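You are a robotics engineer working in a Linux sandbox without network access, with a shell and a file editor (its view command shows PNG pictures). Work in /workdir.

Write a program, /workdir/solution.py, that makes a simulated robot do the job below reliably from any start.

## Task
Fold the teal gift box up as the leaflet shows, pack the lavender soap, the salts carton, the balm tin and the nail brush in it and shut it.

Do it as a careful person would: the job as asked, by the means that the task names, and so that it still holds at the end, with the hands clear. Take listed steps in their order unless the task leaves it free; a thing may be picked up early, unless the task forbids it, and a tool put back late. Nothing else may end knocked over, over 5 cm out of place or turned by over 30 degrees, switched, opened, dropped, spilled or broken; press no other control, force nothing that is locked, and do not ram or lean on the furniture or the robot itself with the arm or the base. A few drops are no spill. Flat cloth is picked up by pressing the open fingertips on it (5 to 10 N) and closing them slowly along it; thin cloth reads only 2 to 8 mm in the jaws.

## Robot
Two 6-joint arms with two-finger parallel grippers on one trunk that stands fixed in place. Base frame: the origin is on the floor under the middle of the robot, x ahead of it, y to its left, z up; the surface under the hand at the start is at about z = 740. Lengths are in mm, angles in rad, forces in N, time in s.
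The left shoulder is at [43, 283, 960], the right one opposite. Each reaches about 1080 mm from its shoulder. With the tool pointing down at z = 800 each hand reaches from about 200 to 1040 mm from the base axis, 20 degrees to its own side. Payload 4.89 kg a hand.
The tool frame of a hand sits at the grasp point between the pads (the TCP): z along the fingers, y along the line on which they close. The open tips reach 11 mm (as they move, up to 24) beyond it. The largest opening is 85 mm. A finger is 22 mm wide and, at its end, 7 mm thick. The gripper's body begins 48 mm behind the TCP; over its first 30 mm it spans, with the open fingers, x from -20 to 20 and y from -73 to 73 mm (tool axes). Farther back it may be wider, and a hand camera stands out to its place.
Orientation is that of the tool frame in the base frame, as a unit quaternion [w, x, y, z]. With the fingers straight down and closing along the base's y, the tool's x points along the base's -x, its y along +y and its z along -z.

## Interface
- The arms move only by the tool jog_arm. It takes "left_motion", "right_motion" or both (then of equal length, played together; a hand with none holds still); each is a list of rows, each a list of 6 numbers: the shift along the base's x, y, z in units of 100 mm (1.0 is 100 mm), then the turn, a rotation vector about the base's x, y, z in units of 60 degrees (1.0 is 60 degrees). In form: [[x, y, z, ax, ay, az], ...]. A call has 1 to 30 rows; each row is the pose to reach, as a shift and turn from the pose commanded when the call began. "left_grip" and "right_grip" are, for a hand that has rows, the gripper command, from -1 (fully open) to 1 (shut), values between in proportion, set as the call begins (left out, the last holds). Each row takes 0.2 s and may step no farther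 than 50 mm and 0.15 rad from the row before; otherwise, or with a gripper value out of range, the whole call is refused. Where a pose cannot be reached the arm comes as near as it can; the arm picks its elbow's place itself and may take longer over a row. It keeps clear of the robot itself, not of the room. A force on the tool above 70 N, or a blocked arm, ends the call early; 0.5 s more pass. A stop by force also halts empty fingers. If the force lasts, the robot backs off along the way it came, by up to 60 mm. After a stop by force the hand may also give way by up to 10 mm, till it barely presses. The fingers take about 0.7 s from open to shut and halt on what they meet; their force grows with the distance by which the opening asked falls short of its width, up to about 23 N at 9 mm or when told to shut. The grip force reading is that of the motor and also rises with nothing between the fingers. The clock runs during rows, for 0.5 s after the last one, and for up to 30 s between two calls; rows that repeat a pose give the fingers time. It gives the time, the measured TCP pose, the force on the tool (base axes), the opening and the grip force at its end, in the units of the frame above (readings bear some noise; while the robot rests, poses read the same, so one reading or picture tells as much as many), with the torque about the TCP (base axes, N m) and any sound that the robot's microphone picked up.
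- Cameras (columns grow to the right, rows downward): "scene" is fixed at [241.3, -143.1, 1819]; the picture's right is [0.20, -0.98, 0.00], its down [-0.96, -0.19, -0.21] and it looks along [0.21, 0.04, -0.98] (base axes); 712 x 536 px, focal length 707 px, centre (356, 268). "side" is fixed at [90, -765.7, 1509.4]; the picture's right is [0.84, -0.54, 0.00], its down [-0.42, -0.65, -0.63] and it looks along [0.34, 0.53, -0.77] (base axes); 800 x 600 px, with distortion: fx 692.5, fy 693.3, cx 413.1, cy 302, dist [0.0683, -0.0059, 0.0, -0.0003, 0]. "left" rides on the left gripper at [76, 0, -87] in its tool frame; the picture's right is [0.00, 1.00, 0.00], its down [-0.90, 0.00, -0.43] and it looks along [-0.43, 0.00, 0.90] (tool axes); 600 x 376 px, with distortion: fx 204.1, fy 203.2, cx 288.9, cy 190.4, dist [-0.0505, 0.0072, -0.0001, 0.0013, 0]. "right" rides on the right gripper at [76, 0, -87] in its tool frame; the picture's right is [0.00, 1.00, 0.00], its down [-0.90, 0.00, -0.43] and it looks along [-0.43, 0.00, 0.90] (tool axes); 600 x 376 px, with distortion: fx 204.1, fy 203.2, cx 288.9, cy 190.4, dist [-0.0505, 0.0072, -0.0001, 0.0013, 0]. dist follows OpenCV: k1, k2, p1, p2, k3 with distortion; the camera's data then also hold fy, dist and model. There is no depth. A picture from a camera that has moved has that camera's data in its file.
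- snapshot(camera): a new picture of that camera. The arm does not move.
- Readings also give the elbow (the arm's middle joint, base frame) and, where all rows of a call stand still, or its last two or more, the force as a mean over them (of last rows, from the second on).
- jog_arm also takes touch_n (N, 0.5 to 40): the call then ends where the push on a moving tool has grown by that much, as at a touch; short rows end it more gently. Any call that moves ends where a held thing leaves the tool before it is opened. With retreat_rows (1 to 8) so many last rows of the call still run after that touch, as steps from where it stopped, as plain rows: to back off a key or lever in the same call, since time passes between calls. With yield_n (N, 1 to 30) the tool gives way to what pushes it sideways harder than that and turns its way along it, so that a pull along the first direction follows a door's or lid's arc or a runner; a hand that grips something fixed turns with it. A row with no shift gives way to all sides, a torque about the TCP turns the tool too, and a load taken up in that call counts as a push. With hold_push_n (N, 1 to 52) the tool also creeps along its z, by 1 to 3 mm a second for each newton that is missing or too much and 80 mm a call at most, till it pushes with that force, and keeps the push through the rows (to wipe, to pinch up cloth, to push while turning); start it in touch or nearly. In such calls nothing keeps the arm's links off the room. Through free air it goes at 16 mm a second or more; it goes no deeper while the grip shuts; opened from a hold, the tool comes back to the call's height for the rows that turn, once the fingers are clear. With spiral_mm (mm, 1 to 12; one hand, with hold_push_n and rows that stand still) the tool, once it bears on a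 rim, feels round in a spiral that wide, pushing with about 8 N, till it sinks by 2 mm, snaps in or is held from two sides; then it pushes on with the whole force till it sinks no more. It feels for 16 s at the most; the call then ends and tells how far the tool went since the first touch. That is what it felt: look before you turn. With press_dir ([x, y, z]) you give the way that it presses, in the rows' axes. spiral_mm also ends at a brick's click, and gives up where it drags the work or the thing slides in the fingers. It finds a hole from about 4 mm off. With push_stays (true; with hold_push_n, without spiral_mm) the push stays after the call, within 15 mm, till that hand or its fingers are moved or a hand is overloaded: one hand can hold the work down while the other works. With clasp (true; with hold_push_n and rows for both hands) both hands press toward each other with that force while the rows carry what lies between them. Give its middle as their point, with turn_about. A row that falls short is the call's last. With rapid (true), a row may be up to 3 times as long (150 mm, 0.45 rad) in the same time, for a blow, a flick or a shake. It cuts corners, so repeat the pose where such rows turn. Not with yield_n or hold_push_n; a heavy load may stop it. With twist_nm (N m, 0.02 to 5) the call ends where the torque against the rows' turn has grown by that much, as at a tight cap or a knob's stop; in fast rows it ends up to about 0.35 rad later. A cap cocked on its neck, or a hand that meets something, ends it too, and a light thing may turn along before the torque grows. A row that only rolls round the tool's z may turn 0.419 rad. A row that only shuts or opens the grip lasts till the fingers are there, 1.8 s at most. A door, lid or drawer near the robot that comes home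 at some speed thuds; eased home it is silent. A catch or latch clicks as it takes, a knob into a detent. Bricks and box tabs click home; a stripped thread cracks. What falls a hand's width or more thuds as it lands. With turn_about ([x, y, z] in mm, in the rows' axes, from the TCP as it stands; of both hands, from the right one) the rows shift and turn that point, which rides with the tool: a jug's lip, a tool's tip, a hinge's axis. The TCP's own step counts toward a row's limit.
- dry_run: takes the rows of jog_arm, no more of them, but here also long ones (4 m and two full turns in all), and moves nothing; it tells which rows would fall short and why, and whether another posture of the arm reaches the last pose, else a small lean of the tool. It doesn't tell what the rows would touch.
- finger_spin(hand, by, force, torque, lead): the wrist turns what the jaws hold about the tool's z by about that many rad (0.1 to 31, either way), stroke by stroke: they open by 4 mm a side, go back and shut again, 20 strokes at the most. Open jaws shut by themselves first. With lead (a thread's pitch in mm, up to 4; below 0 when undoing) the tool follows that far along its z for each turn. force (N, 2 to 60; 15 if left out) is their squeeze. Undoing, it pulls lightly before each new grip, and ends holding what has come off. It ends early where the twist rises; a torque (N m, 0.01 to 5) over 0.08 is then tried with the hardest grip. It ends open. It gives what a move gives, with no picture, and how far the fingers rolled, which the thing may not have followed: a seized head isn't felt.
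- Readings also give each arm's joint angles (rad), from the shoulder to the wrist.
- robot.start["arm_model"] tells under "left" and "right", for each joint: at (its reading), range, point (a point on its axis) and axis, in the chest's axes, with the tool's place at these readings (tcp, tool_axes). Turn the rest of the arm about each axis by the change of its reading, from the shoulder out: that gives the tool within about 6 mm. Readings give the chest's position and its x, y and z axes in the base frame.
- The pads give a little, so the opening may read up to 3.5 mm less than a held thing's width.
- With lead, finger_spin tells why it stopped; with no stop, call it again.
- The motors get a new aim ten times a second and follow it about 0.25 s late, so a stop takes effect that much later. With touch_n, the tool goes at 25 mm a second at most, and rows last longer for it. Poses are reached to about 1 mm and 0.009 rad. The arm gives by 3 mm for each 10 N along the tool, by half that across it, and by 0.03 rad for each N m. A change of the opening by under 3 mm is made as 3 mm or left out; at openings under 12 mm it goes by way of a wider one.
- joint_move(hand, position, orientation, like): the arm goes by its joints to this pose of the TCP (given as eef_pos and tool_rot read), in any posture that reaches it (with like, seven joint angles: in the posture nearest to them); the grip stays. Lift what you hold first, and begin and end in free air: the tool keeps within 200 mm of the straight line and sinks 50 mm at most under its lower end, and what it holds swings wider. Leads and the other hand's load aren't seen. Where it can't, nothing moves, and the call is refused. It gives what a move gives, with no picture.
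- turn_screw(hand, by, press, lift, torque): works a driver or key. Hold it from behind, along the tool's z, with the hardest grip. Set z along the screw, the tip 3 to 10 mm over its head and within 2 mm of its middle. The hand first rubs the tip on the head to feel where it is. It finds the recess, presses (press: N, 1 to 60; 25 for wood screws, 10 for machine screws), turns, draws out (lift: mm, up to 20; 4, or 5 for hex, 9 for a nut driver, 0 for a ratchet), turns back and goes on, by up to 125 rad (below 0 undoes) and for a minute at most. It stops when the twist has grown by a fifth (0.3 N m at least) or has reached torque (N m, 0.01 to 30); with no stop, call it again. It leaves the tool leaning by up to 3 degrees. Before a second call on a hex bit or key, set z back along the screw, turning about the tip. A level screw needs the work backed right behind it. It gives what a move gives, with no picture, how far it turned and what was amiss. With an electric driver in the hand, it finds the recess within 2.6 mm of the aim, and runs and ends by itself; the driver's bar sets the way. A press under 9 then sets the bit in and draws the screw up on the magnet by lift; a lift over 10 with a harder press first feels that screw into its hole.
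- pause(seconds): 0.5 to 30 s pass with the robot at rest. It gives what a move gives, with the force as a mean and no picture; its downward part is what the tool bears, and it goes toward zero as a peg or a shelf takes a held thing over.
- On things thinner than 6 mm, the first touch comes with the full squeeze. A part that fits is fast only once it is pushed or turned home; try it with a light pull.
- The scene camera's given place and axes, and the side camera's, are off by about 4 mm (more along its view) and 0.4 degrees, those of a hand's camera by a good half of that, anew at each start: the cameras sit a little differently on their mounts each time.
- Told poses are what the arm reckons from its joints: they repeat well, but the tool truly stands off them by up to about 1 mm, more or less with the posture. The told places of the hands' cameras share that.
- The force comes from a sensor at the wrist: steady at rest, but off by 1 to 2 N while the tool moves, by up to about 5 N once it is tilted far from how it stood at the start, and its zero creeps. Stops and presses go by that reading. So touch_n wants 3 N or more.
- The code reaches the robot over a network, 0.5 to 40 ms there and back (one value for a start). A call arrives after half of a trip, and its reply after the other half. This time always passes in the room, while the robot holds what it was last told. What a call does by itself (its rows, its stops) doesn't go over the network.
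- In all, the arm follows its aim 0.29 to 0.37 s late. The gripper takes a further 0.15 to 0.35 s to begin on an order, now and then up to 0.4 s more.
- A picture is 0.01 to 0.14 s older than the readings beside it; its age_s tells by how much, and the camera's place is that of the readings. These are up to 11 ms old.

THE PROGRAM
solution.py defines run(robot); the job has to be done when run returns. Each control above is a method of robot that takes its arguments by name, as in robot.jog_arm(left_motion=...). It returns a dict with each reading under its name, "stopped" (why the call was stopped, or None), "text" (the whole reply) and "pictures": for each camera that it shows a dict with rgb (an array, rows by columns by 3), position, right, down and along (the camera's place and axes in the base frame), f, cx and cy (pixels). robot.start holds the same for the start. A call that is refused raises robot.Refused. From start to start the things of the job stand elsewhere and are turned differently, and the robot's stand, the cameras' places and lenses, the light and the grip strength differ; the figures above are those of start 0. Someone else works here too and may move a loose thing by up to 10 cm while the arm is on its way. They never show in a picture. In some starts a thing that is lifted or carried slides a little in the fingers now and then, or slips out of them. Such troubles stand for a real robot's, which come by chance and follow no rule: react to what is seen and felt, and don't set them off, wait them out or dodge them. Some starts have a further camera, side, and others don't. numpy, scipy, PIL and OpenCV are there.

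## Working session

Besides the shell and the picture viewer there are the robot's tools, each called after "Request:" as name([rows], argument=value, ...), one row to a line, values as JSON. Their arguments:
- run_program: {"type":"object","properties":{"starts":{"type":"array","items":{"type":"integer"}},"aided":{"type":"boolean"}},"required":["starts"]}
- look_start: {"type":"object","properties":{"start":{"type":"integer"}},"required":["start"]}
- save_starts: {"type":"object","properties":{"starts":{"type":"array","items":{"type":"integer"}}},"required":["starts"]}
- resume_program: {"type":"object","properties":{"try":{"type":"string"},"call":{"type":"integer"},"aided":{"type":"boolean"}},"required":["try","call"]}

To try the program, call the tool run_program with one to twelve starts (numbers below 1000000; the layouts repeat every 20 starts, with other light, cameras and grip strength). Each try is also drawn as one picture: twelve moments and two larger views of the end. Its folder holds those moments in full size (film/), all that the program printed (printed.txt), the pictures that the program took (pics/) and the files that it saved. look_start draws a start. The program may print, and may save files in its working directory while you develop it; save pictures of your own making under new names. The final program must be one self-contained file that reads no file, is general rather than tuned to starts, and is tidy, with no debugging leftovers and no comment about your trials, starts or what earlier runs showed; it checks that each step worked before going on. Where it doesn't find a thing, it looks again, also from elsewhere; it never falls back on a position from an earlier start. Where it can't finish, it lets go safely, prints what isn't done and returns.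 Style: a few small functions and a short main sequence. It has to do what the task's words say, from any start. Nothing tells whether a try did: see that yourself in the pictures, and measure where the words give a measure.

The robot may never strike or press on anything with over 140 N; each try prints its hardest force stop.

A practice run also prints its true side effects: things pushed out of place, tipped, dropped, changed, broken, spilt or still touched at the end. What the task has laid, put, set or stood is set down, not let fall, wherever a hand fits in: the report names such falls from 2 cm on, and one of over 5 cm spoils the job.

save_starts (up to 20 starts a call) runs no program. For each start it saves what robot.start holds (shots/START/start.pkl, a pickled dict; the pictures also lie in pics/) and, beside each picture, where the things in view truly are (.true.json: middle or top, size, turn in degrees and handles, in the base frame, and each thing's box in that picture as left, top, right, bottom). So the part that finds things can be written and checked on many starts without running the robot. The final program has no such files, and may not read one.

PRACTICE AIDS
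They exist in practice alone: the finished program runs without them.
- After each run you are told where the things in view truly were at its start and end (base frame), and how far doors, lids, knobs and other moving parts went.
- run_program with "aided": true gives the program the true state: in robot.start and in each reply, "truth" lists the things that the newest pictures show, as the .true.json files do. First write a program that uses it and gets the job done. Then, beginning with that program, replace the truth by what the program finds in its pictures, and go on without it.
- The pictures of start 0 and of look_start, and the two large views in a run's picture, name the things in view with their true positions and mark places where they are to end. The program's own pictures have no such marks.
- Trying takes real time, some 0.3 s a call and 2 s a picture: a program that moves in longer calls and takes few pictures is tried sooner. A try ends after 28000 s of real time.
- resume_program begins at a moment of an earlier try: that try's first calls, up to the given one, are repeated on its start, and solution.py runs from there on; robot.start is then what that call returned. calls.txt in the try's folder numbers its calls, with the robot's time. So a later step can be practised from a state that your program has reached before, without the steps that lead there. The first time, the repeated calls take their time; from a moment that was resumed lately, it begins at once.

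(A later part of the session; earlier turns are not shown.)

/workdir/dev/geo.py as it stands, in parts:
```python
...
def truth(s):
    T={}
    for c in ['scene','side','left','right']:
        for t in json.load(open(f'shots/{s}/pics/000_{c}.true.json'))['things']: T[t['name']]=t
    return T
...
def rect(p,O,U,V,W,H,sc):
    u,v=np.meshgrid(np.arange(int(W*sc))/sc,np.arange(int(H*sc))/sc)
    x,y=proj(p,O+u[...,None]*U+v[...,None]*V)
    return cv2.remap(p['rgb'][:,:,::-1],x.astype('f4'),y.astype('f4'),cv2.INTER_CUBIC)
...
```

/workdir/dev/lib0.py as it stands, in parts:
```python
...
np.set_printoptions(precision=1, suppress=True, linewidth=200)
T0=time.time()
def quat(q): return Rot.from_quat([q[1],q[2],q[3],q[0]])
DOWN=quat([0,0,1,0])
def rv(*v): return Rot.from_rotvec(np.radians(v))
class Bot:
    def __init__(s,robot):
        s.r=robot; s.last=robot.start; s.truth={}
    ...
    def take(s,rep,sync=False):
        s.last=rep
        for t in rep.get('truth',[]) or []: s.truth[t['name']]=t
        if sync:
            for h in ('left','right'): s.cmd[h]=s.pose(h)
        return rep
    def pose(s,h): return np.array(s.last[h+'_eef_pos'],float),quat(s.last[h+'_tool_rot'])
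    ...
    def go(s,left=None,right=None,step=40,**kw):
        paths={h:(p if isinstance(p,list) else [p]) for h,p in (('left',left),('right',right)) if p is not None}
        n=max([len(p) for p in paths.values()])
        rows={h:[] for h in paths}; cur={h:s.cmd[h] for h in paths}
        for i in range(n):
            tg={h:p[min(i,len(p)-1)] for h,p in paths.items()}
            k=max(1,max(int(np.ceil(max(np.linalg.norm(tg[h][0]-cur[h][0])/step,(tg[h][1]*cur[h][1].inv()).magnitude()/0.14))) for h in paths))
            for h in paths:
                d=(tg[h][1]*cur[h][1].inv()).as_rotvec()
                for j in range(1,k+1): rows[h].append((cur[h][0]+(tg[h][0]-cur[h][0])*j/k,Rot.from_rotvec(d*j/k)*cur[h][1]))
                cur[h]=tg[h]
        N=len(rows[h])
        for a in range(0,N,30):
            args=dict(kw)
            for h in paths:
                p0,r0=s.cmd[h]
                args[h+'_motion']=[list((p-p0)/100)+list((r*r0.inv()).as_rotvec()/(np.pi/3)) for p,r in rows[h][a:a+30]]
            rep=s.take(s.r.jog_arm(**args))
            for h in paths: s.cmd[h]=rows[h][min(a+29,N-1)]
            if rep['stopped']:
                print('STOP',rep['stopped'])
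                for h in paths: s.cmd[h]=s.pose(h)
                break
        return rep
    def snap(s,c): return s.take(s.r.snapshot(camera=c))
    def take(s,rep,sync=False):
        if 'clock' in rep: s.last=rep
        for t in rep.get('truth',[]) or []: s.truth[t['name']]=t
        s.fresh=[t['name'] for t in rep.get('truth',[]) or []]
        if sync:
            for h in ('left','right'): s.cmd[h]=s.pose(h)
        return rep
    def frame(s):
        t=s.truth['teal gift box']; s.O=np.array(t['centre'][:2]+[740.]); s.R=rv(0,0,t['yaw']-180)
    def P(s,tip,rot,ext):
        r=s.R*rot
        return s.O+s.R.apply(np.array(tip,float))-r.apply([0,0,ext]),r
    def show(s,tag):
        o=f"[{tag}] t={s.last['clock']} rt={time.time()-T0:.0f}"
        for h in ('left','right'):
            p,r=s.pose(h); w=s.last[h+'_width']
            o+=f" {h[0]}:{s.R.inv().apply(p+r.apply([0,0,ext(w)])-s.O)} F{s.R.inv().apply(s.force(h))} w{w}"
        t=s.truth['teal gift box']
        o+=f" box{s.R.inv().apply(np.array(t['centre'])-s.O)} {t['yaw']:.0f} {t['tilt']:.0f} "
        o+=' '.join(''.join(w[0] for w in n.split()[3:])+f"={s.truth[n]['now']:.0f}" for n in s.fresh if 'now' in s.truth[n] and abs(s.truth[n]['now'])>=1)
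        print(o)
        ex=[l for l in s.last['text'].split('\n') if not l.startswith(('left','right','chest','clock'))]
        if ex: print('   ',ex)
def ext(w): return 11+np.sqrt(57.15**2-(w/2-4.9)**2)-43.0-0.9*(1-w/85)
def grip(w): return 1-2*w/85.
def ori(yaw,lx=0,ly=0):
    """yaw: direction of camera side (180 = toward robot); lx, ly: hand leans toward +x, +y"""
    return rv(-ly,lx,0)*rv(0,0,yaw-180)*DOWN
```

```bash
cd /workdir; for d in $(ls -d runs/* | tail -3); do echo $d; cat $d/printed.txt; done
```

```text
runs/004_start12
06:37:17
STOP stopped in row 6 (right hand): the force on the tool passed its limit at 84 N (the readings are from after the stop); the commanded pose is now the measured one
[over] t=1.7 rt=6 l:[223.3 406.3 262.8] F[ 0.2  0.1 -0.4] w70.6 r:[253.6 -16.9 268.9] F[ 1.2 -1.4  3.9] w0.0 box[0. 0. 1.] 175 0 
    ['stops so far: 1, the hardest at 84 N', 'stopped in row 6 (right hand): the force on the tool passed its limit at 84 N (the readings are from after the stop); the commanded pose is now the measured one']
[near] t=30.4 rt=112 l:[ 3.3 43.4  5.9] F[2.2 2.9 7.5] w71.3 r:[150.5 -29.1   0.4] F[-0.3  0.1  0. ] w0.0 box[-0.6 -4.1  1. ] 176 0 
    ['stops so far: 1, the hardest at 84 N']
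[arc0] t=32.1 rt=125 l:[ 1.5 42.6  6. ] F[-2.1  1.1  9.6] w71.3 r:[141.5 -29.2   0.3] F[ 1.   0.2 -0.5] w0.0 box[-2.6 -4.2  1. ] 176 0 
    ['stops so far: 1, the hardest at 84 N']
[arc5] t=33.0 rt=131 l:[ 1.5 42.6  5.9] F[-1.9  1.2  9.7] w70.9 r:[141.7 -29.2   4.7] F[ 0.1 -0.2 -0.9] w0.0 box[-2.6 -4.2  1. ] 176 0 ls=2
    ['stops so far: 1, the hardest at 84 N']
[arc12] t=34.1 rt=137 l:[ 1.5 42.6  5.9] F[-1.6  1.   9.6] w70.9 r:[139.4 -28.7  11.1] F[-0.5 -0.1 -0.7] w0.0 box[-2.6 -4.2  1. ] 176 0 ls=1
    ['stops so far: 1, the hardest at 84 N']
[arc25] t=35.5 rt=145 l:[ 1.5 42.6  5.9] F[-1.7  1.   9.7] w70.9 r:[136.2 -29.6  21.9] F[-0.5  0.3 -0.9] w0.0 box[-2.6 -4.2  1. ] 176 0 ls=1
    ['stops so far: 1, the hardest at 84 N']
[arc45] t=36.9 rt=153 l:[ 1.5 42.6  5.9] F[-1.6  1.2  9.5] w70.9 r:[126.2 -29.2  36.9] F[-0.3  0.5 -0.7] w0.0 box[-2.6 -4.2  1. ] 176 0 ls=1
    ['stops so far: 1, the hardest at 84 N']
[x110] t=38.1 rt=160 l:[ 1.5 42.6  5.9] F[-1.6  0.9  9.5] w70.9 r:[109.7 -29.2  35.1] F[ 0.1  0.1 -0.6] w0.0 box[-2.6 -4.2  1. ] 176 0 ls=1
    ['stops so far: 1, the hardest at 84 N']
[x93] t=39.2 rt=166 l:[ 1.6 42.6  5.9] F[-2.   1.   9.8] w70.9 r:[ 93.2 -28.6  34.5] F[-0.3 -0.1 -0.7] w0.0 box[-1.6 -4.2  1. ] 176 0 ls=1
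    ['stops so far: 1, the hardest at 84 N']
[rel] t=40.5 rt=172 l:[ 1.6 42.6  5.9] F[-1.9  0.8  9.5] w70.9 r:[135.2 -29.7  34.8] F[-1.2  0.1 -0.6] w0.0 box[-1.6 -4.2  1. ] 176 0 ls=1
    ['stops so far: 1, the hardest at 84 N']
[x75] t=41.8 rt=180 l:[ 1.6 42.6  5.9] F[-1.3  0.8  9.4] w70.9 r:[ 75.2 -29.6  35.1] F[ 0.1 -0.1 -0.6] w0.0 box[-1.6 -4.2  1. ] 176 0 ls=1
    ['stops so far: 1, the hardest at 84 N']
[rel] t=43.1 rt=187 l:[ 1.6 42.6  5.9] F[-2.   1.   9.6] w70.9 r:[135.4 -29.6  35.1] F[-0.3  0.4 -0.5] w0.0 box[-1.6 -4.2  1. ] 176 0 ls=1
    ['stops so far: 1, the hardest at 84 N']
[x55] t=44.6 rt=195 l:[ 1.6 42.6  5.9] F[-1.3  1.   9.5] w70.9 r:[ 55.1 -29.2  34.9] F[-0.2  0.4 -0.4] w0.0 box[-1.6 -4.2  1. ] 176 0 ls=1
    ['stops so far: 1, the hardest at 84 N']
[rel] t=46.1 rt=203 l:[ 1.6 42.5  5.9] F[-1.6  0.7  9.6] w70.9 r:[135.2 -28.6  35.2] F[-0.4  0.2 -0.4] w0.0 box[-1.6 -4.2  1. ] 176 0 ls=1
    ['stops so far: 1, the hardest at 84 N']
[wait] t=49.6 rt=222 l:[ 1.7 42.5  5.9] F[-1.5  0.9  9.7] w70.9 r:[135.3 -28.8  35.2] F[-0.5  0.1 -0.8] w0.0 box[-1.6 -4.2  1. ] 176 0 ls=1
    ['stops so far: 1, the hardest at 84 N']
06:40:58
runs/004_start18
06:37:19
[over] t=3.8 rt=12 l:[-0.4 40.  12.3] F[-0.3 -0.1  1.4] w70.5 r:[150.2 -29.7   9.8] F[ 0.5 -0.6  0.4] w0.0 box[0. 0. 1.] 174 0 
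[near] t=5.0 rt=19 l:[ 0.  40.3  6.2] F[-2.  -2.2 12. ] w72.1 r:[150.  -29.9   1.9] F[ 0.2 -0.5  0.6] w0.0 box[0. 0. 1.] 174 0 
[arc0] t=6.1 rt=27 l:[ 0.1 40.4  6.2] F[-2.2 -1.9 12. ] w72.1 r:[143.2 -29.8   2.1] F[ 4.9 -1.2  0.1] w0.0 box[0. 0. 1.] 174 0 
[arc5] t=7.0 rt=34 l:[ 0.1 40.5  6.1] F[-3.2  0.9 12.7] w72.4 r:[142.2 -29.7   6.1] F[ 4.3 -0.6 -0.5] w0.0 box[0. 0. 1.] 174 0 ls=3
[arc12] t=8.8 rt=45 l:[ 0.1 40.5  6.1] F[-3.7  0.8 13.3] w72.1 r:[140.  -29.6  11.8] F[ 0.4 -0.5 -0.2] w0.0 box[0. 0. 1.] 174 0 
[arc25] t=10.1 rt=52 l:[ 0.2 40.5  6.1] F[-3.6  0.8 13.5] w72.1 r:[136.3 -29.9  23.3] F[ 0.2 -0.6 -0.2] w0.0 box[0. 0. 1.] 174 0 
[arc45] t=11.6 rt=60 l:[ 0.2 40.5  6.1] F[-3.3  1.1 13.3] w72.1 r:[126.3 -29.2  38. ] F[ 0.5 -0.2  0.4] w0.0 box[0. 0. 1.] 174 0 
[x110] t=12.7 rt=67 l:[ 0.2 40.5  6.1] F[-3.6  0.7 13.2] w72.1 r:[110.  -30.   36.4] F[ 0.5 -0.5  0.6] w0.0 box[0. 0. 1.] 174 0 
[x93] t=13.8 rt=73 l:[ 0.2 40.5  6.1] F[-3.5  0.6 13.1] w72.1 r:[ 93.2 -29.8  35.8] F[ 0.7 -0.2  0.6] w0.0 box[0. 0. 1.] 174 0 
[rel] t=15.1 rt=81 l:[ 0.2 40.5  6.1] F[-3.6  0.9 13.6] w72.1 r:[134.8 -30.1  36.7] F[-0.2 -0.2  0.7] w0.0 box[0. 0. 1.] 174 0 
[x75] t=16.4 rt=88 l:[ 0.2 40.5  6.1] F[-3.7  1.1 13.3] w72.1 r:[ 74.9 -29.5  36.2] F[ 0.4 -0.2  0.2] w0.0 box[0. 0. 1.] 174 0 
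[rel] t=17.7 rt=95 l:[ 0.2 40.5  6.1] F[-3.7  0.5 12.9] w72.1 r:[135.1 -29.6  36.3] F[-0.1 -0.4  0.3] w0.0 box[0. 0. 1.] 174 0 
[x55] t=19.2 rt=104 l:[ 0.2 40.5  6.1] F[-3.3  1.1 13.4] w72.1 r:[ 55.3 -30.1  36. ] F[ 0.9 -0.5  0.3] w0.0 box[0. 0. 1.] 174 0 
[rel] t=20.7 rt=112 l:[ 0.3 40.5  6.1] F[-3.5  0.6 13.4] w72.1 r:[135.  -29.4  35.5] F[-0.  -0.5  0.6] w0.0 box[0. 0. 1.] 174 0 
[wait] t=24.2 rt=130 l:[ 0.3 40.5  6.1] F[-3.5  0.6 13. ] w72.1 r:[134.9 -29.4  35.5] F[ 0.  -0.4  0.6] w0.0 box[0. 0. 1.] 174 0 
06:39:29
runs/004_start5
06:37:19
[over] t=4.1 rt=14 l:[-0.1 40.5 11.8] F[-0.2 -1.2  0.8] w70.5 r:[150.  -29.3  10.1] F[-0.6  0.9  0.6] w0.0 box[0. 0. 1.] -170 0 
[near] t=6.2 rt=25 l:[ 0.3 40.3  6.7] F[-0.8  0.5 11.6] w70.5 r:[150.1 -29.7   1.5] F[-0.4  0.7  0.9] w0.0 box[0. 0. 1.] -170 0 
[arc0] t=7.2 rt=34 l:[ 0.1 40.2  6.6] F[-1.1  0.2 11.7] w70.5 r:[142.6 -29.9   1.9] F[4.  0.2 0.3] w0.0 box[-1.2 -0.8  1. ] -170 0 
[arc5] t=8.0 rt=40 l:[ 0.1 40.2  6.7] F[-1.   0.3 11.7] w70.5 r:[142.4 -30.3   5.4] F[ 3.   0.6 -0.6] w0.0 box[-1.2 -0.8  1. ] -170 0 ls=2
[arc12] t=9.0 rt=46 l:[ 0.1 40.1  6.7] F[-1.1  0.4 11.8] w70.5 r:[139.8 -30.1  12.2] F[-0.8  0.3  0.1] w0.0 box[-1.2 -0.8  1. ] -170 0 
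[arc25] t=10.2 rt=53 l:[ 0.1 40.1  6.7] F[-0.7 -0.2 11.4] w70.5 r:[136.4 -29.4  23.2] F[-0.3  0.5  0.3] w0.0 box[-1.2 -0.8  1. ] -170 0 
[arc45] t=11.6 rt=61 l:[ 0.1 40.1  6.7] F[-0.7  0.1 11.5] w70.5 r:[125.9 -29.5  37.9] F[ 0.1  0.5 -0.2] w0.0 box[-1.2 -0.8  1. ] -170 0 
[x110] t=12.6 rt=68 l:[ 0.1 40.1  6.7] F[-1.   0.2 11.7] w70.5 r:[110.4 -29.3  35.9] F[0.1 0.4 0.5] w0.0 box[-1.2 -0.8  1. ] -170 0 
[x93] t=13.6 rt=73 l:[ 0.1 40.1  6.7] F[-0.8  0.2 11.5] w70.5 r:[ 93.  -30.1  36.2] F[-0.2  0.5  0.6] w0.0 box[-1.2 -0.8  1. ] -170 0 
[rel] t=14.8 rt=80 l:[ 0.1 40.1  6.7] F[-1.5 -0.1 11.9] w70.5 r:[135.  -29.9  35.7] F[-0.4  0.3  0.3] w0.0 box[-1.2 -0.8  1. ] -170 0 
[x75] t=16.2 rt=88 l:[ 0.1 40.1  6.7] F[-0.4  0.4 11.6] w70.5 r:[ 76.  -29.9  36.2] F[ 0.1  0.5 -0.2] w0.0 box[-1.2 -0.8  1. ] -170 0 
[rel] t=17.6 rt=96 l:[ 0.1 40.1  6.7] F[-1.6 -0.1 12.1] w70.5 r:[135.7 -30.   36.2] F[-0.5  0.7  0.2] w0.0 box[-1.2 -0.8  1. ] -170 0 
[x55] t=19.2 rt=105 l:[ 0.1 40.1  6.7] F[-0.4  0.4 11.6] w70.5 r:[ 55.1 -29.8  36.4] F[-0.4  0.5  0. ] w0.0 box[-1.2 -0.8  1. ] -170 0 
[rel] t=20.8 rt=114 l:[ 0.1 40.1  6.7] F[-1.3 -0.3 11.7] w70.5 r:[135.4 -29.4  35.8] F[0.  0.6 0.2] w0.0 box[-1.2 -0.8  1. ] -170 0 
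[wait] t=24.3 rt=132 l:[ 0.2 40.1  6.7] F[-0.9 -0.  11.8] w70.5 r:[135.2 -29.6  35.9] F[-0.   0.5  0.1] w0.0 box[-1.2 -0.8  1. ] -170 0 
06:39:31
```

```bash
cd /workdir
python3 - <<'EOF'
s=open('dev/lib0.py').read()
s=s.replace("T0=time.time()\n","T0=time.time()\nLOG=open('log.txt','a')\ndef print(*a):\n    LOG.write(' '.join(map(str,a))+'\\n'); LOG.flush()\n",1)
s=s.replace("print('STOP',rep['stopped'])","print('STOP',rep['stopped'][:90])").replace("not l.startswith(('left','right','chest','clock'))","not l.startswith(('left','right','chest','clock','stop'))")
open('dev/lib0.py','w').write(s)
EOF
cat > dev/e2.py <<'EOF'
def run(robot):
    b=Bot(robot); b.frame()
    oL=ori(270,0,20); eL=ext(70)
    oR=ori(180,0,0); eR=ext(0)
    b.go(left=[b.P((0,55,270),oL,eL),b.P((0,55,12),oL,eL)],right=[b.P((100,-45,290),oR,eR),b.P((150,-45,10),oR,eR)],left_grip=grip(70),right_grip=1); b.show('over')
    b.go(left=b.P((0,55,-6),oL,eL),right=b.P((150,-45,0.3),oR,eR),step=6); b.show('near')
    def attempt(x,z,o,e,y=-45):
        def arc(a): return b.P((x-51*(1-np.cos(np.radians(a))),y,z+51*np.sin(np.radians(a))),o,e)
        for a in (0,4,10,20,45):
            b.go(right=arc(a),step=4); b.show(f'arc{a}')
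            if a==10 and b.truth['teal gift box left side']['now']<4: return False
        return True
    ok=attempt(138.5,0.3,oR,eR); off=11
    if not ok:
        b.go(right=[b.P((150,-45,15),oR,eR)],right_grip=-1)
        oR=ori(90,6,0); eR=ext(85); off=-42.5
        b.go(right=[b.P((100,-45,25),oR,eR),b.P((100,-45,5.5),oR,eR)],step=10); b.show('B')
        ok=attempt(132.6-42.4-5,5.5,oR,eR)
    b.snap('scene')
    if not ok: return
    for xx in (100,82): 
        b.go(right=b.P((xx+off,-45,36),oR,eR),step=10); b.show(f'x{xx}')
    b.go(right=b.P((120+off,-45,36),oR,eR),step=20); b.show('rel')
    for xx in (65,45):
        b.go(right=b.P((xx+off,-45,36),oR,eR),step=20); b.show(f'x{xx}')
        b.go(right=b.P((120+off,-45,36),oR,eR),step=20); b.show('rel')
    b.take(robot.pause(seconds=3)); b.show('wait')
EOF
cat dev/lib0.py dev/e2.py > solution.py; cat > last.sh <<'EOF'
#!/bin/bash
n=$(ls runs | tail -1 | cut -d_ -f1)
for d in runs/${n}_*; do echo "== $d"; cat $(find $d -name log.txt); done; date
EOF
chmod +x last.sh
```

```text
(no output)
```

Request:
run_program(starts=[18], aided=true)

```text
start 18: the program ran to its end; ended at 19 s after 11 calls; force stops 0; side effects: guest box is still touched; picture: runs/005_start18/film.png
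truly, at the start (base frame, mm): teal gift box middle [526.0, -126.0, 741.0], turned 174.0 degrees; lavender soap middle [650.0, 294.0, 750.0], turned 175.0 degrees; teal gift box inside top [526.0, -128.0, 743.0], turned 174.0 degrees; salts carton middle [641.0, 148.0, 750.0], turned 62.0 degrees; balm tin middle [658.0, 66.0, 749.0], turned -179.0 degrees; nail brush middle [534.0, 141.0, 750.0], turned 47.0 degrees; teal gift box back wall middle [515.0, -233.0, 741.0], turned to -0.0 degrees (shut 90.0, open 0.0); teal gift box left side middle [633.0, -138.0, 741.0], turned to -0.0 degrees (shut 90.0, open 0.0); teal gift box left back ear middle [621.0, -244.0, 741.0], turned to 0.0 degrees (shut 90.0, open 0.0); teal gift box right side middle [420.0, -115.0, 741.0], turned to -0.0 degrees (shut 90.0, open 0.0); teal gift box right back ear middle [409.0, -221.0, 741.0], turned to 0.0 degrees (shut 90.0, open 0.0); teal gift box front wall middle [538.0, -20.0, 741.0], turned to -0.0 degrees (shut 90.0, open 0.0); teal gift box lid middle [504.0, -334.0, 741.0], turned to 0.0 degrees (shut 90.0, open 0.0); teal gift box left front ear middle [644.0, -31.0, 741.0], turned to -0.0 degrees (shut 90.0, open 0.0); teal gift box wall top middle [541.0, 9.0, 741.0], turned to -0.0 degrees (shut 90.0, open 0.0); teal gift box right front ear middle [431.0, -8.0, 741.0], turned to -0.0 degrees (shut 90.0, open 0.0)
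truly, at the end (base frame, mm): teal gift box middle [525.0, -127.0, 741.0], turned 173.0 degrees; lavender soap middle [650.0, 294.0, 750.0], turned 175.0 degrees; teal gift box inside top [525.0, -128.0, 743.0], turned 173.0 degrees; salts carton middle [641.0, 148.0, 750.0], turned 62.0 degrees; balm tin middle [658.0, 66.0, 749.0], turned -179.0 degrees; nail brush middle [534.0, 141.0, 750.0], turned 47.0 degrees; teal gift box front wall middle [538.0, -20.0, 741.0], turned to 0.0 degrees (shut 90.0, open 0.0); teal gift box left side middle [632.0, -139.0, 741.0], turned to -0.0 degrees (shut 90.0, open 0.0); teal gift box left back ear middle [620.0, -245.0, 742.0], turned to 0.0 degrees (shut 90.0, open 0.0); teal gift box wall top middle [541.0, 9.0, 742.0], turned to -0.0 degrees (shut 90.0, open 0.0); teal gift box inner wall middle [544.0, 37.0, 742.0], turned to -0.0 degrees (shut 90.0, open 0.0); teal gift box back wall middle [513.0, -233.0, 741.0], turned to 0.0 degrees (shut 90.0, open 0.0); teal gift box left front ear middle [644.0, -32.0, 742.0], turned to 0.0 degrees (shut 90.0, open 0.0); teal gift box right front ear middle [431.0, -8.0, 742.0], turned to 0.0 degrees (shut 90.0, open 0.0); teal gift box right side middle [419.0, -115.0, 742.0], turned to 0.0 degrees (shut 90.0, open 0.0); teal gift box left lid wing middle [597.0, -349.0, 742.0], turned to 0.0 degrees (shut 90.0, open 0.0)
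truly, parts that move: teal gift box back wall turns from 90 (shut) to 0 (open) degrees: -0 at the start, -0 to -0 on the way, 0 at the end; teal gift box left side turns from 90 (shut) to 0 (open) degrees: -0 at the start, -0 to 3.9 on the way, -0 at the end; teal gift box left back ear turns from 90 (shut) to 0 (open) degrees: 0 at the start, 0 to 0 on the way, 0 at the end; teal gift box right side turns from 90 (shut) to 0 (open) degrees: -0 at the start, -0 to -0 on the way, 0 at the end; teal gift box right back ear turns from 90 (shut) to 0 (open) degrees: 0 at the start, 0 to 0 on the way, 0 at the end; teal gift box front wall turns from 90 (shut) to 0 (open) degrees: -0 at the start, -0 to -0 on the way, 0 at the end; teal gift box lid turns from 90 (shut) to 0 (open) degrees: 0 at the start, 0 to 0 on the way, 0 at the end; teal gift box left front ear turns from 90 (shut) to 0 (open) degrees: -0 at the start, -0 to -0 on the way, 0 at the end
```

```bash
cd /workdir; ./last.sh
```

```text
== runs/005_start18
[over] t=4.6 rt=14 l:[-0.1 55.5 11.9] F[ 0.  -0.1  1.3] w70.5 r:[149.9 -44.5   9.5] F[ 0.4 -0.2  0.2] w0.0 box[0. 0. 1.] 174 0 
[near] t=7.0 rt=28 l:[ 0.8 55.6  5.8] F[-3.6  1.8 26. ] w74.0 r:[149.5 -44.4   0.6] F[ 0.1 -0.2  0.3] w0.0 box[0. 0. 1.] 174 0 
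[arc0] t=8.6 rt=42 l:[ 0.8 55.4  5.8] F[-4.   1.6 25.8] w73.7 r:[142.5 -45.8   2. ] F[ 9.6 -1.7 -0.1] w0.0 box[ 0.1 -1.   1. ] 174 0 
[arc4] t=9.4 rt=52 l:[ 0.7 55.3  5.8] F[-4.6  1.5 25.8] w73.7 r:[142.  -46.    4.8] F[10.7 -2.2 -0.8] w0.0 box[-0.9 -1.1  1. ] 173 0 ls=4
[arc10] t=10.5 rt=59 l:[ 0.6 55.4  5.7] F[-4.8  1.4 25.1] w73.2 r:[137.2 -44.2   9.3] F[ 0.5 -0.6  0. ] w0.0 box[-0.9 -1.1  1. ] 173 0 
[B] t=15.6 rt=88 l:[ 0.6 55.4  5.8] F[-4.4  1.3 25.6] w73.7 r:[ 99.9 -44.4   6.2] F[-0.1  0.1  0.3] w85.3 box[-0.9 -1.1  1. ] 173 0 
[arc0] t=17.1 rt=97 l:[ 0.6 55.4  5.7] F[-3.8  1.3 25. ] w73.2 r:[ 86.  -44.3   7.1] F[ 2.1 -0.7  3.3] w85.3 box[-0.9 -1.1  1. ] 173 0 
[arc4] t=18.0 rt=101 l:[ 0.6 55.4  5.8] F[-4.4  1.3 25.5] w73.7 r:[ 85.4 -44.5   9.4] F[ 0.1 -0.4 -0.2] w85.3 box[-0.9 -1.1  1. ] 173 0 
[arc10] t=19.1 rt=108 l:[ 0.6 55.4  5.8] F[-4.2  1.2 25.7] w73.7 r:[ 84.9 -44.5  14.8] F[ 0.3 -0.1 -0.6] w85.3 box[-0.9 -1.1  1. ] 173 0 
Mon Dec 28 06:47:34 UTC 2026
```

```bash
cd /workdir; python3 - <<'EOF'
s=open('dev/lib0.py').read()
s=s.replace("def show(s,tag):","def show(s,tag,hands=('left','right')):").replace("        for h in ('left','right'):\n            p,r=s.pose(h); w","        for h in hands:\n            p,r=s.pose(h); w").replace("rt={time.time()-T0:.0f}","")
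open('dev/lib0.py','w').write(s)
EOF
cat > dev/e2.py <<'EOF'
def run(robot):
    b=Bot(robot); b.frame(); R=('right',)
    oL=ori(270,0,20); eL=ext(70)
    oR=ori(180,0,0); eR=ext(0)
    b.go(left=[b.P((0,55,270),oL,eL),b.P((0,55,12),oL,eL)],right=[b.P((100,-45,290),oR,eR),b.P((150,-45,10),oR,eR)],left_grip=grip(70),right_grip=1)
    b.go(left=b.P((0,55,-6),oL,eL),right=b.P((150,-45,-2),oR,eR),step=6); b.show('near')
    b.snap('right')
    def attempt(x,z,o,e,y=-45):
        def arc(a): return b.P((x-51*(1-np.cos(np.radians(a))),y,z+51*np.sin(np.radians(a))),o,e)
        for a in (0,3,6,9,13,20,45):
            b.go(right=arc(a),step=4); b.show(f'arc{a}',R)
            if a>=13 and b.truth['teal gift box left side']['now']<4: return False
        return True
    ok=attempt(139.5,-2.5,oR,eR); off=11
    if not ok or 1:
        b.go(right=[b.P((170,-45,15),oR,eR)],right_grip=-1)
        b.show('rel',R)
        if ok: b.go(right=b.P((107,-45,-2),oR,eR),step=20);b.go(right=b.P((107,-45,50),oR,eR)); b.show('flatten',R)
        oR=ori(90,5,0); eR=ext(85); off=-42.5
        b.go(right=[b.P((100,-45,25),oR,eR),b.P((100,-45,2.5),oR,eR)],step=10); b.show('B',R)
        b.snap('right')
        ok=attempt(132.6-42.4-4,2.0,oR,eR)
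    b.snap('scene')
    if not ok: return
    for xx in (100,82): 
        b.go(right=b.P((xx+off,-45,36),oR,eR),step=10); b.show(f'x{xx}',R)
    b.go(right=b.P((120+off,-45,36),oR,eR),step=20); b.show('rel',R)
    for xx in (65,45):
        b.go(right=b.P((xx+off,-45,36),oR,eR),step=20); b.show(f'x{xx}',R)
        b.go(right=b.P((120+off,-45,36),oR,eR),step=20); b.show('rel',R)
    b.take(robot.pause(seconds=3)); b.show('wait')
EOF
cat dev/lib0.py dev/e2.py > solution.py
```

```text
(no output)
```

Request:
run_program(starts=[18], aided=true)

```text
start 18: the program ran to its end; ended at 24 s after 19 calls; force stops 0; side effects: guest box is still touched; picture: runs/006_start18/film.png
truly, at the start (base frame, mm): teal gift box middle [526.0, -126.0, 741.0], turned 174.0 degrees; lavender soap middle [650.0, 294.0, 750.0], turned 175.0 degrees; teal gift box inside top [526.0, -128.0, 743.0], turned 174.0 degrees; salts carton middle [641.0, 148.0, 750.0], turned 62.0 degrees; balm tin middle [658.0, 66.0, 749.0], turned -179.0 degrees; nail brush middle [534.0, 141.0, 750.0], turned 47.0 degrees; teal gift box back wall middle [515.0, -233.0, 741.0], turned to -0.0 degrees (shut 90.0, open 0.0); teal gift box left side middle [633.0, -138.0, 741.0], turned to -0.0 degrees (shut 90.0, open 0.0); teal gift box left back ear middle [621.0, -244.0, 741.0], turned to 0.0 degrees (shut 90.0, open 0.0); teal gift box right side middle [420.0, -115.0, 741.0], turned to -0.0 degrees (shut 90.0, open 0.0); teal gift box right back ear middle [409.0, -221.0, 741.0], turned to 0.0 degrees (shut 90.0, open 0.0); teal gift box front wall middle [538.0, -20.0, 741.0], turned to -0.0 degrees (shut 90.0, open 0.0); teal gift box lid middle [504.0, -334.0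, 741.0], turned to 0.0 degrees (shut 90.0, open 0.0); teal gift box left front ear middle [644.0, -31.0, 741.0], turned to -0.0 degrees (shut 90.0, open 0.0); teal gift box wall top middle [541.0, 9.0, 741.0], turned to -0.0 degrees (shut 90.0, open 0.0); teal gift box right front ear middle [431.0, -8.0, 741.0], turned to -0.0 degrees (shut 90.0, open 0.0)
truly, at the end (base frame, mm): teal gift box middle [525.0, -127.0, 741.0], turned 173.0 degrees; lavender soap middle [650.0, 294.0, 750.0], turned 175.0 degrees; teal gift box inside top [525.0, -128.0, 743.0], turned 173.0 degrees; salts carton middle [641.0, 148.0, 750.0], turned 62.0 degrees; balm tin middle [658.0, 66.0, 749.0], turned -179.0 degrees; nail brush middle [534.0, 141.0, 750.0], turned 47.0 degrees; teal gift box front wall middle [538.0, -20.0, 742.0], turned to 0.0 degrees (shut 90.0, open 0.0); teal gift box left side middle [631.0, -139.0, 742.0], turned to 0.1 degrees (shut 90.0, open 0.0); teal gift box left back ear middle [619.0, -245.0, 742.0], turned to 0.0 degrees (shut 90.0, open 0.0); teal gift box wall top middle [541.0, 9.0, 742.0], turned to -0.0 degrees (shut 90.0, open 0.0); teal gift box inner wall middle [544.0, 37.0, 742.0], turned to -0.0 degrees (shut 90.0, open 0.0); teal gift box back wall middle [512.0, -233.0, 741.0], turned to 0.0 degrees (shut 90.0, open 0.0); teal gift box left front ear middle [644.0, -33.0, 742.0], turned to 0.0 degrees (shut 90.0, open 0.0); teal gift box right front ear middle [431.0, -7.0, 742.0], turned to 0.0 degrees (shut 90.0, open 0.0); teal gift box right side middle [419.0, -114.0, 741.0], turned to 0.0 degrees (shut 90.0, open 0.0); teal gift box left lid wing middle [596.0, -349.0, 742.0], turned to 0.0 degrees (shut 90.0, open 0.0)
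truly, parts that move: teal gift box back wall turns from 90 (shut) to 0 (open) degrees: -0 at the start, -0 to -0 on the way, 0 at the end; teal gift box left side turns from 90 (shut) to 0 (open) degrees: -0 at the start, -0 to 10.3 on the way, 0.1 at the end; teal gift box left back ear turns from 90 (shut) to 0 (open) degrees: 0 at the start, 0 to 0 on the way, 0 at the end; teal gift box right side turns from 90 (shut) to 0 (open) degrees: -0 at the start, -0 to -0 on the way, 0 at the end; teal gift box right back ear turns from 90 (shut) to 0 (open) degrees: 0 at the start, 0 to 0 on the way, 0 at the end; teal gift box front wall turns from 90 (shut) to 0 (open) degrees: -0 at the start, -0 to -0 on the way, 0 at the end; teal gift box lid turns from 90 (shut) to 0 (open) degrees: 0 at the start, 0 to 0 on the way, 0 at the end; teal gift box left front ear turns from 90 (shut) to 0 (open) degrees: -0 at the start, -0 to -0 on the way, 0 at the end
```

```bash
cd /workdir; ./last.sh; ls runs/006*/pics
```

```text
== runs/006_start18
[near] t=6.8  l:[ 0.6 55.7  5.8] F[-3.1  1.1 25. ] w74.5 r:[149.7 -44.5   0.4] F[-2.8 -0.2  5.6] w0.0 box[0. 0. 1.] 174 0 
[arc0] t=8.1  r:[143.2 -44.4   0.4] F[8.8 0.1 4.2] w0.0 box[0. 0. 1.] 174 0 
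[arc3] t=9.0  r:[142.6 -45.5   1.5] F[ 8.3 -1.3 -0.6] w0.0 box[0. 0. 1.] 174 0 ls=1
[arc6] t=9.9  r:[142.3 -45.5   3.5] F[ 8.4 -1.5 -0.8] w0.0 box[0. 0. 1.] 174 0 ls=4
[arc9] t=10.8  r:[141.8 -45.6   5.7] F[ 8.9 -1.4 -1.2] w0.0 box[-0.9 -1.1  1. ] 174 0 ls=6
[arc13] t=11.7  r:[141.2 -46.1   9. ] F[ 9.5 -2.7 -2. ] w0.0 box[-0.9 -1.1  2. ] 173 0 ls=10
[arc20] t=12.7  r:[136.4 -45.1  14.8] F[ 0.5 -0.5  0. ] w0.0 box[-0.9 -1.1  1. ] 173 0 
[rel] t=14.3  r:[169.7 -45.2  28.4] F[-0.1 -0.   0.1] w85.3 box[-0.9 -1.1  1. ] 173 0 
[B] t=18.0  r:[ 99.5 -44.6   4.1] F[-0.7 -0.5  3. ] w85.3 box[-0.9 -1.1  1. ] 173 0 
[arc0] t=19.5  r:[ 87.9 -44.9   4.2] F[5.1 0.  3.7] w85.6 box[-0.9 -1.1  1. ] 173 0 
[arc3] t=20.4  r:[ 87.8 -44.9   5.4] F[ 7.8 -0.1 -0.4] w85.6 box[-0.9 -1.1  1. ] 173 0 ls=1
[arc6] t=21.3  r:[ 87.5 -45.    7.5] F[ 7.7 -0.4 -1. ] w85.6 box[-0.9 -1.1  1. ] 173 0 ls=4
[arc9] t=22.2  r:[ 87.3 -45.1  10.4] F[ 6.9 -0.5 -1.6] w85.3 box[-0.9 -1.1  1. ] 173 0 ls=7
[arc13] t=23.1  r:[ 86.5 -45.   13.1] F[ 6.6 -0.3 -2.3] w85.3 box[-0.9 -1.1  1. ] 173 0 ls=10
[arc20] t=24.2  r:[ 82.9 -44.7  19.6] F[ 0.3 -0.4  0. ] w85.3 box[-0.9 -1.1  1. ] 173 0 
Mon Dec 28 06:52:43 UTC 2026
000_left.json
000_left.png
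000_right.json
000_right.png
000_scene.json
000_scene.png
000_side.json
000_side.png
004_right.json
004_right.png
015_right.json
015_right.png
023_scene.json
023_scene.png
```

```bash
cd /workdir; cat > dev/e2.py <<'EOF'
def run(robot):
    b=Bot(robot); b.frame(); R=('right',)
    oL=ori(270,0,20); eL=ext(70)
    oR=ori(90,2,0); eR=ext(85); off=-42.5
    b.go(left=[b.P((-10,55,270),oL,eL),b.P((-10,55,12),oL,eL)],right=[b.P((100,-50,290),oR,eR),b.P((100,-50,12),oR,eR)],left_grip=grip(70),right_grip=-1)
    # outer finger's inner tip edge is the point that is moved
    def F(x,z,al):
        o=ori(90,al,0); return b.P(np.array([x,-50,z])-rv(0,al,0).apply([42.5,0,0]),o,eR)
    b.go(left=b.P((-10,55,-13),oL,eL),right=F(140,-1.5,5),step=6); b.show('near')
    def attempt(d,roll):
        for a in (0,5,10,15,20,30,45):
            r=51.1-d
            b.go(right=F(81.5+r*np.cos(np.radians(a)),-1.5+51*np.sin(np.radians(a)),5+min(1,a/10)*roll),step=5); b.show(f'arc{a}',R)
            if a>=15 and b.truth['teal gift box left side']['now']<4: return False
        return True
    ok=attempt(9,0)
    if not ok:
        b.go(right=[F(145,20,5),F(145,-1.5,5)],step=15); b.show('again')
        ok=attempt(7,20)
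    b.snap('scene')
    if not ok: return
    for xx in (105,95,85): 
        b.go(right=F(xx,36,5),step=10); b.show(f'x{xx}',R)
    b.go(right=F(125,36,5),step=20); b.show('rel',R)
    for xx in (65,45):
        b.go(right=F(xx,36,5),step=20); b.show(f'x{xx}',R)
        b.go(right=F(115,36,5),step=20); b.show('rel',R)
    b.take(robot.pause(seconds=3)); b.show('wait')
EOF
cat dev/lib0.py dev/e2.py > solution.py
```

```text
(no output)
```

Request:
run_program(starts=[18], aided=true)

```text
start 18: the program ran to its end; ended at 28 s after 19 calls; force stops 0; side effects: guest box is still touched; picture: runs/007_start18/film.png
truly, at the start (base frame, mm): teal gift box middle [526.0, -126.0, 741.0], turned 174.0 degrees; lavender soap middle [650.0, 294.0, 750.0], turned 175.0 degrees; teal gift box inside top [526.0, -128.0, 743.0], turned 174.0 degrees; salts carton middle [641.0, 148.0, 750.0], turned 62.0 degrees; balm tin middle [658.0, 66.0, 749.0], turned -179.0 degrees; nail brush middle [534.0, 141.0, 750.0], turned 47.0 degrees; teal gift box back wall middle [515.0, -233.0, 741.0], turned to -0.0 degrees (shut 90.0, open 0.0); teal gift box left side middle [633.0, -138.0, 741.0], turned to -0.0 degrees (shut 90.0, open 0.0); teal gift box left back ear middle [621.0, -244.0, 741.0], turned to 0.0 degrees (shut 90.0, open 0.0); teal gift box right side middle [420.0, -115.0, 741.0], turned to -0.0 degrees (shut 90.0, open 0.0); teal gift box right back ear middle [409.0, -221.0, 741.0], turned to 0.0 degrees (shut 90.0, open 0.0); teal gift box front wall middle [538.0, -20.0, 741.0], turned to -0.0 degrees (shut 90.0, open 0.0); teal gift box lid middle [504.0, -334.0, 741.0], turned to 0.0 degrees (shut 90.0, open 0.0); teal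 gift box left front ear middle [644.0, -31.0, 741.0], turned to -0.0 degrees (shut 90.0, open 0.0); teal gift box wall top middle [541.0, 9.0, 741.0], turned to -0.0 degrees (shut 90.0, open 0.0); teal gift box right front ear middle [431.0, -8.0, 741.0], turned to -0.0 degrees (shut 90.0, open 0.0)
truly, at the end (base frame, mm): teal gift box middle [525.0, -126.0, 741.0], turned 173.0 degrees; lavender soap middle [650.0, 294.0, 750.0], turned 175.0 degrees; teal gift box inside top [525.0, -128.0, 743.0], turned 173.0 degrees; salts carton middle [641.0, 148.0, 750.0], turned 62.0 degrees; balm tin middle [658.0, 66.0, 749.0], turned -179.0 degrees; nail brush middle [534.0, 141.0, 750.0], turned 47.0 degrees; teal gift box front wall middle [538.0, -20.0, 742.0], turned to 0.0 degrees (shut 90.0, open 0.0); teal gift box left side middle [630.0, -139.0, 748.0], turned to 13.5 degrees (shut 90.0, open 0.0); teal gift box wall top middle [541.0, 9.0, 742.0], turned to -0.0 degrees (shut 90.0, open 0.0); teal gift box left back ear middle [617.0, -245.0, 747.0], turned to 0.0 degrees (shut 90.0, open 0.0); teal gift box inner wall middle [545.0, 37.0, 742.0], turned to -0.0 degrees (shut 90.0, open 0.0); teal gift box back wall middle [512.0, -233.0, 741.0], turned to 0.0 degrees (shut 90.0, open 0.0); teal gift box right front ear middle [431.0, -6.0, 742.0], turned to 0.0 degrees (shut 90.0, open 0.0); teal gift box right side middle [418.0, -113.0, 742.0], turned to 0.0 degrees (shut 90.0, open 0.0); teal gift box left front ear middle [643.0, -32.0, 747.0], turned to 0.0 degrees (shut 90.0, open 0.0); teal gift box left lid wing middle [595.0, -349.0, 742.0], turned to 0.0 degrees (shut 90.0, open 0.0)
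truly, parts that move: teal gift box back wall turns from 90 (shut) to 0 (open) degrees: -0 at the start, -0 to -0 on the way, 0 at the end; teal gift box left side turns from 90 (shut) to 0 (open) degrees: -0 at the start, -0 to 29.1 on the way, 13.5 at the end; teal gift box left back ear turns from 90 (shut) to 0 (open) degrees: 0 at the start, 0 to 0 on the way, 0 at the end; teal gift box right side turns from 90 (shut) to 0 (open) degrees: -0 at the start, -0 to -0 on the way, 0 at the end; teal gift box right back ear turns from 90 (shut) to 0 (open) degrees: 0 at the start, 0 to 0 on the way, 0 at the end; teal gift box front wall turns from 90 (shut) to 0 (open) degrees: -0 at the start, -0 to -0 on the way, 0 at the end; teal gift box lid turns from 90 (shut) to 0 (open) degrees: 0 at the start, 0 to 0 on the way, 0 at the end; teal gift box left front ear turns from 90 (shut) to 0 (open) degrees: -0 at the start, -0 to -0 on the way, 0 at the end
```

```bash
cd /workdir; ./last.sh; python3 -c "
import cv2,numpy as np
P='runs/006_start18/pics/'
a=[cv2.imread(P+'004_right.png')[170:330,190:390],cv2.imread(P+'015_right.png')[170:330,320:520]]
a=[((x/255.)**0.5*255).astype('u1') for x in a]
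cv2.imwrite('v/a.png',cv2.resize(np.hstack(a),None,fx=3.5,fy=3.5,interpolation=cv2.INTER_CUBIC))"
```

```text
== runs/007_start18
[near] t=6.3  l:[-9.3 55.2  5.2] F[-5.7 -1.6 36.9] w79.1 r:[ 97.8 -50.    4.5] F[-0.6 -0.3  2.6] w85.6 box[0. 0. 1.] 174 0 
[arc0] t=7.8  r:[ 87.1 -51.2   4. ] F[15.9 -3.7  0.3] w85.6 box[-1.  -0.1  1. ] 173 0 
[arc5] t=8.7  r:[ 86.3 -51.5   8.7] F[15.3 -5.2 -0.4] w85.6 box[-1.  -0.1  1. ] 173 0 ls=6
[arc10] t=9.5  r:[ 85.4 -51.5  12.6] F[14.5 -4.9 -0.9] w85.6 box[-2.  -0.2  1. ] 173 0 ls=10
[arc15] t=10.4  r:[ 84.4 -51.4  16.3] F[15.1 -5.  -0.8] w85.6 box[-2.  -0.2  1. ] 173 0 ls=14
[arc20] t=11.3  r:[ 83.2 -51.7  21.1] F[12.5 -4.6 -0.3] w85.6 box[-2.  -0.2  1. ] 173 0 ls=20
[arc30] t=12.4  r:[ 79.2 -50.8  29.2] F[11.4 -3.5  1.5] w85.6 box[-2.  -0.2  1. ] 173 0 ls=29
[arc45] t=13.7  r:[ 68.9 -49.9  38.3] F[ 0.7 -0.2  0.2] w85.3 box[-2.  -0.2  1. ] 173 0 ls=14
[x105] t=14.6  r:[ 61.8 -49.4  39.9] F[ 0.6 -0.3 -0.1] w85.3 box[-2.  -0.2  1. ] 173 0 ls=14
[x95] t=15.7  r:[ 52.5 -49.8  40.1] F[ 0.6  0.3 -0.1] w85.3 box[-2.  -0.2  1. ] 173 0 ls=14
[x85] t=16.8  r:[ 42.5 -50.   40. ] F[ 0.3 -0.2 -0.2] w85.3 box[-2.  -0.2  1. ] 173 0 ls=14
[rel] t=19.0  r:[ 83.5 -50.3  39.8] F[-0.1 -0.  -0.1] w85.3 box[-1.  -0.1  1. ] 173 0 ls=14
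[x65] t=20.5  r:[ 22.7 -49.9  40.4] F[ 0.7 -0.9  0.1] w85.3 box[-1.  -0.1  1. ] 173 0 ls=14
[rel] t=21.8  r:[ 72.9 -49.5  39.8] F[ 0.3 -0.3 -0.3] w85.3 box[-1.  -0.1  1. ] 173 0 ls=14
[x45] t=23.3  r:[  3.8 -49.9  40.5] F[ 2.8 -0.8  0.7] w85.3 box[-1.  -0.1  1. ] 173 0 ls=14
[rel] t=24.8  r:[ 73.  -49.8  40.4] F[ 0.4 -0.1 -0.1] w85.3 box[-1.  -0.1  1. ] 173 0 ls=14
[wait] t=28.3  l:[-10.   55.5   5.3] F[-5.9 -0.7 36.4] w79.7 r:[ 73.  -49.8  40.4] F[ 0.3  0.  -0.3] w85.3 box[-1.  -0.1  1. ] 173 0 ls=14
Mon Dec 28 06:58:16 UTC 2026
```

View /workdir/v/a.png

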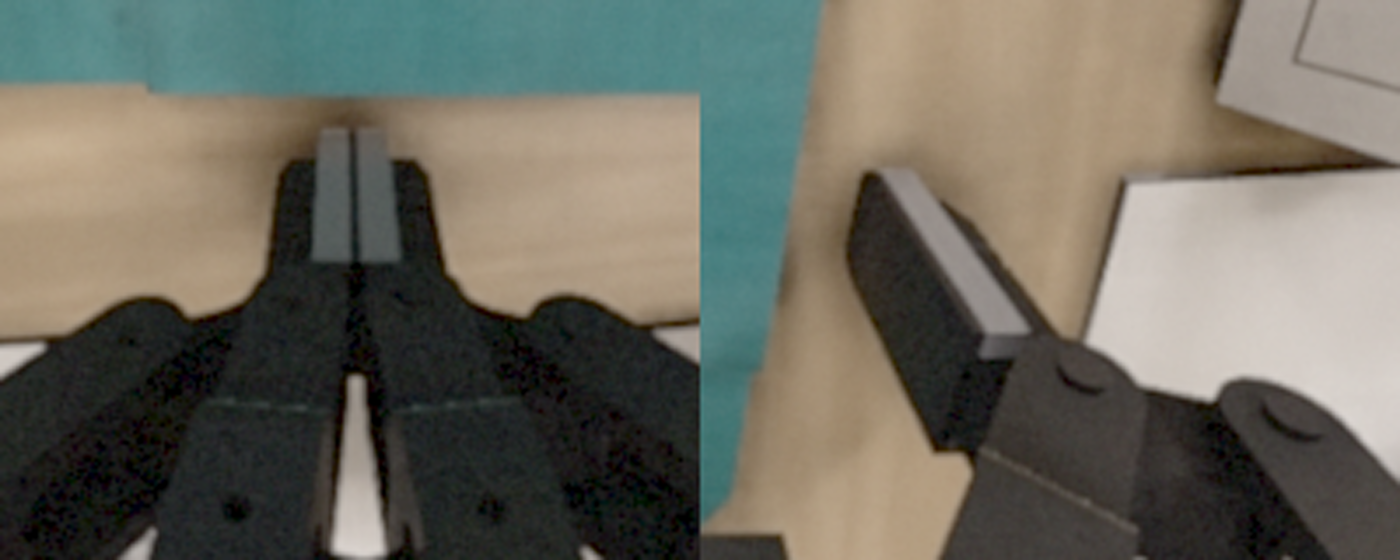

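```bash
cd /workdir
python3 -c "
import sys; sys.path.insert(0,'dev')
from geo import *
out=[]
for s in range(20):
    d=pickle.load(open(f'shots/{s}/start.pkl','rb'))
    im=rect(d['pictures']['scene'],np.array([900,520,740.]),np.array([0,-1,0.]),np.array([-1,0,0.]),1320,800,0.3)
    for x in range(200,900,100):
        v=int((900-x)*.3); cv2.line(im,(0,v),(8,v),(0,0,255),1); cv2.putText(im,str(x),(9,v+3),0,.3,(0,0,255))
    for y in range(-700,501,100):
        u=int((520-y)*.3); cv2.line(im,(u,232),(u,240),(0,0,255),1)
    cv2.putText(im,str(s),(40,20),0,.6,(0,0,255),2)
    out.append(im)
cv2.imwrite('v/a.png',np.vstack([np.hstack(out[i:i+4]) for i in range(0,20,4)]))
"
```

```text
(no output)
```

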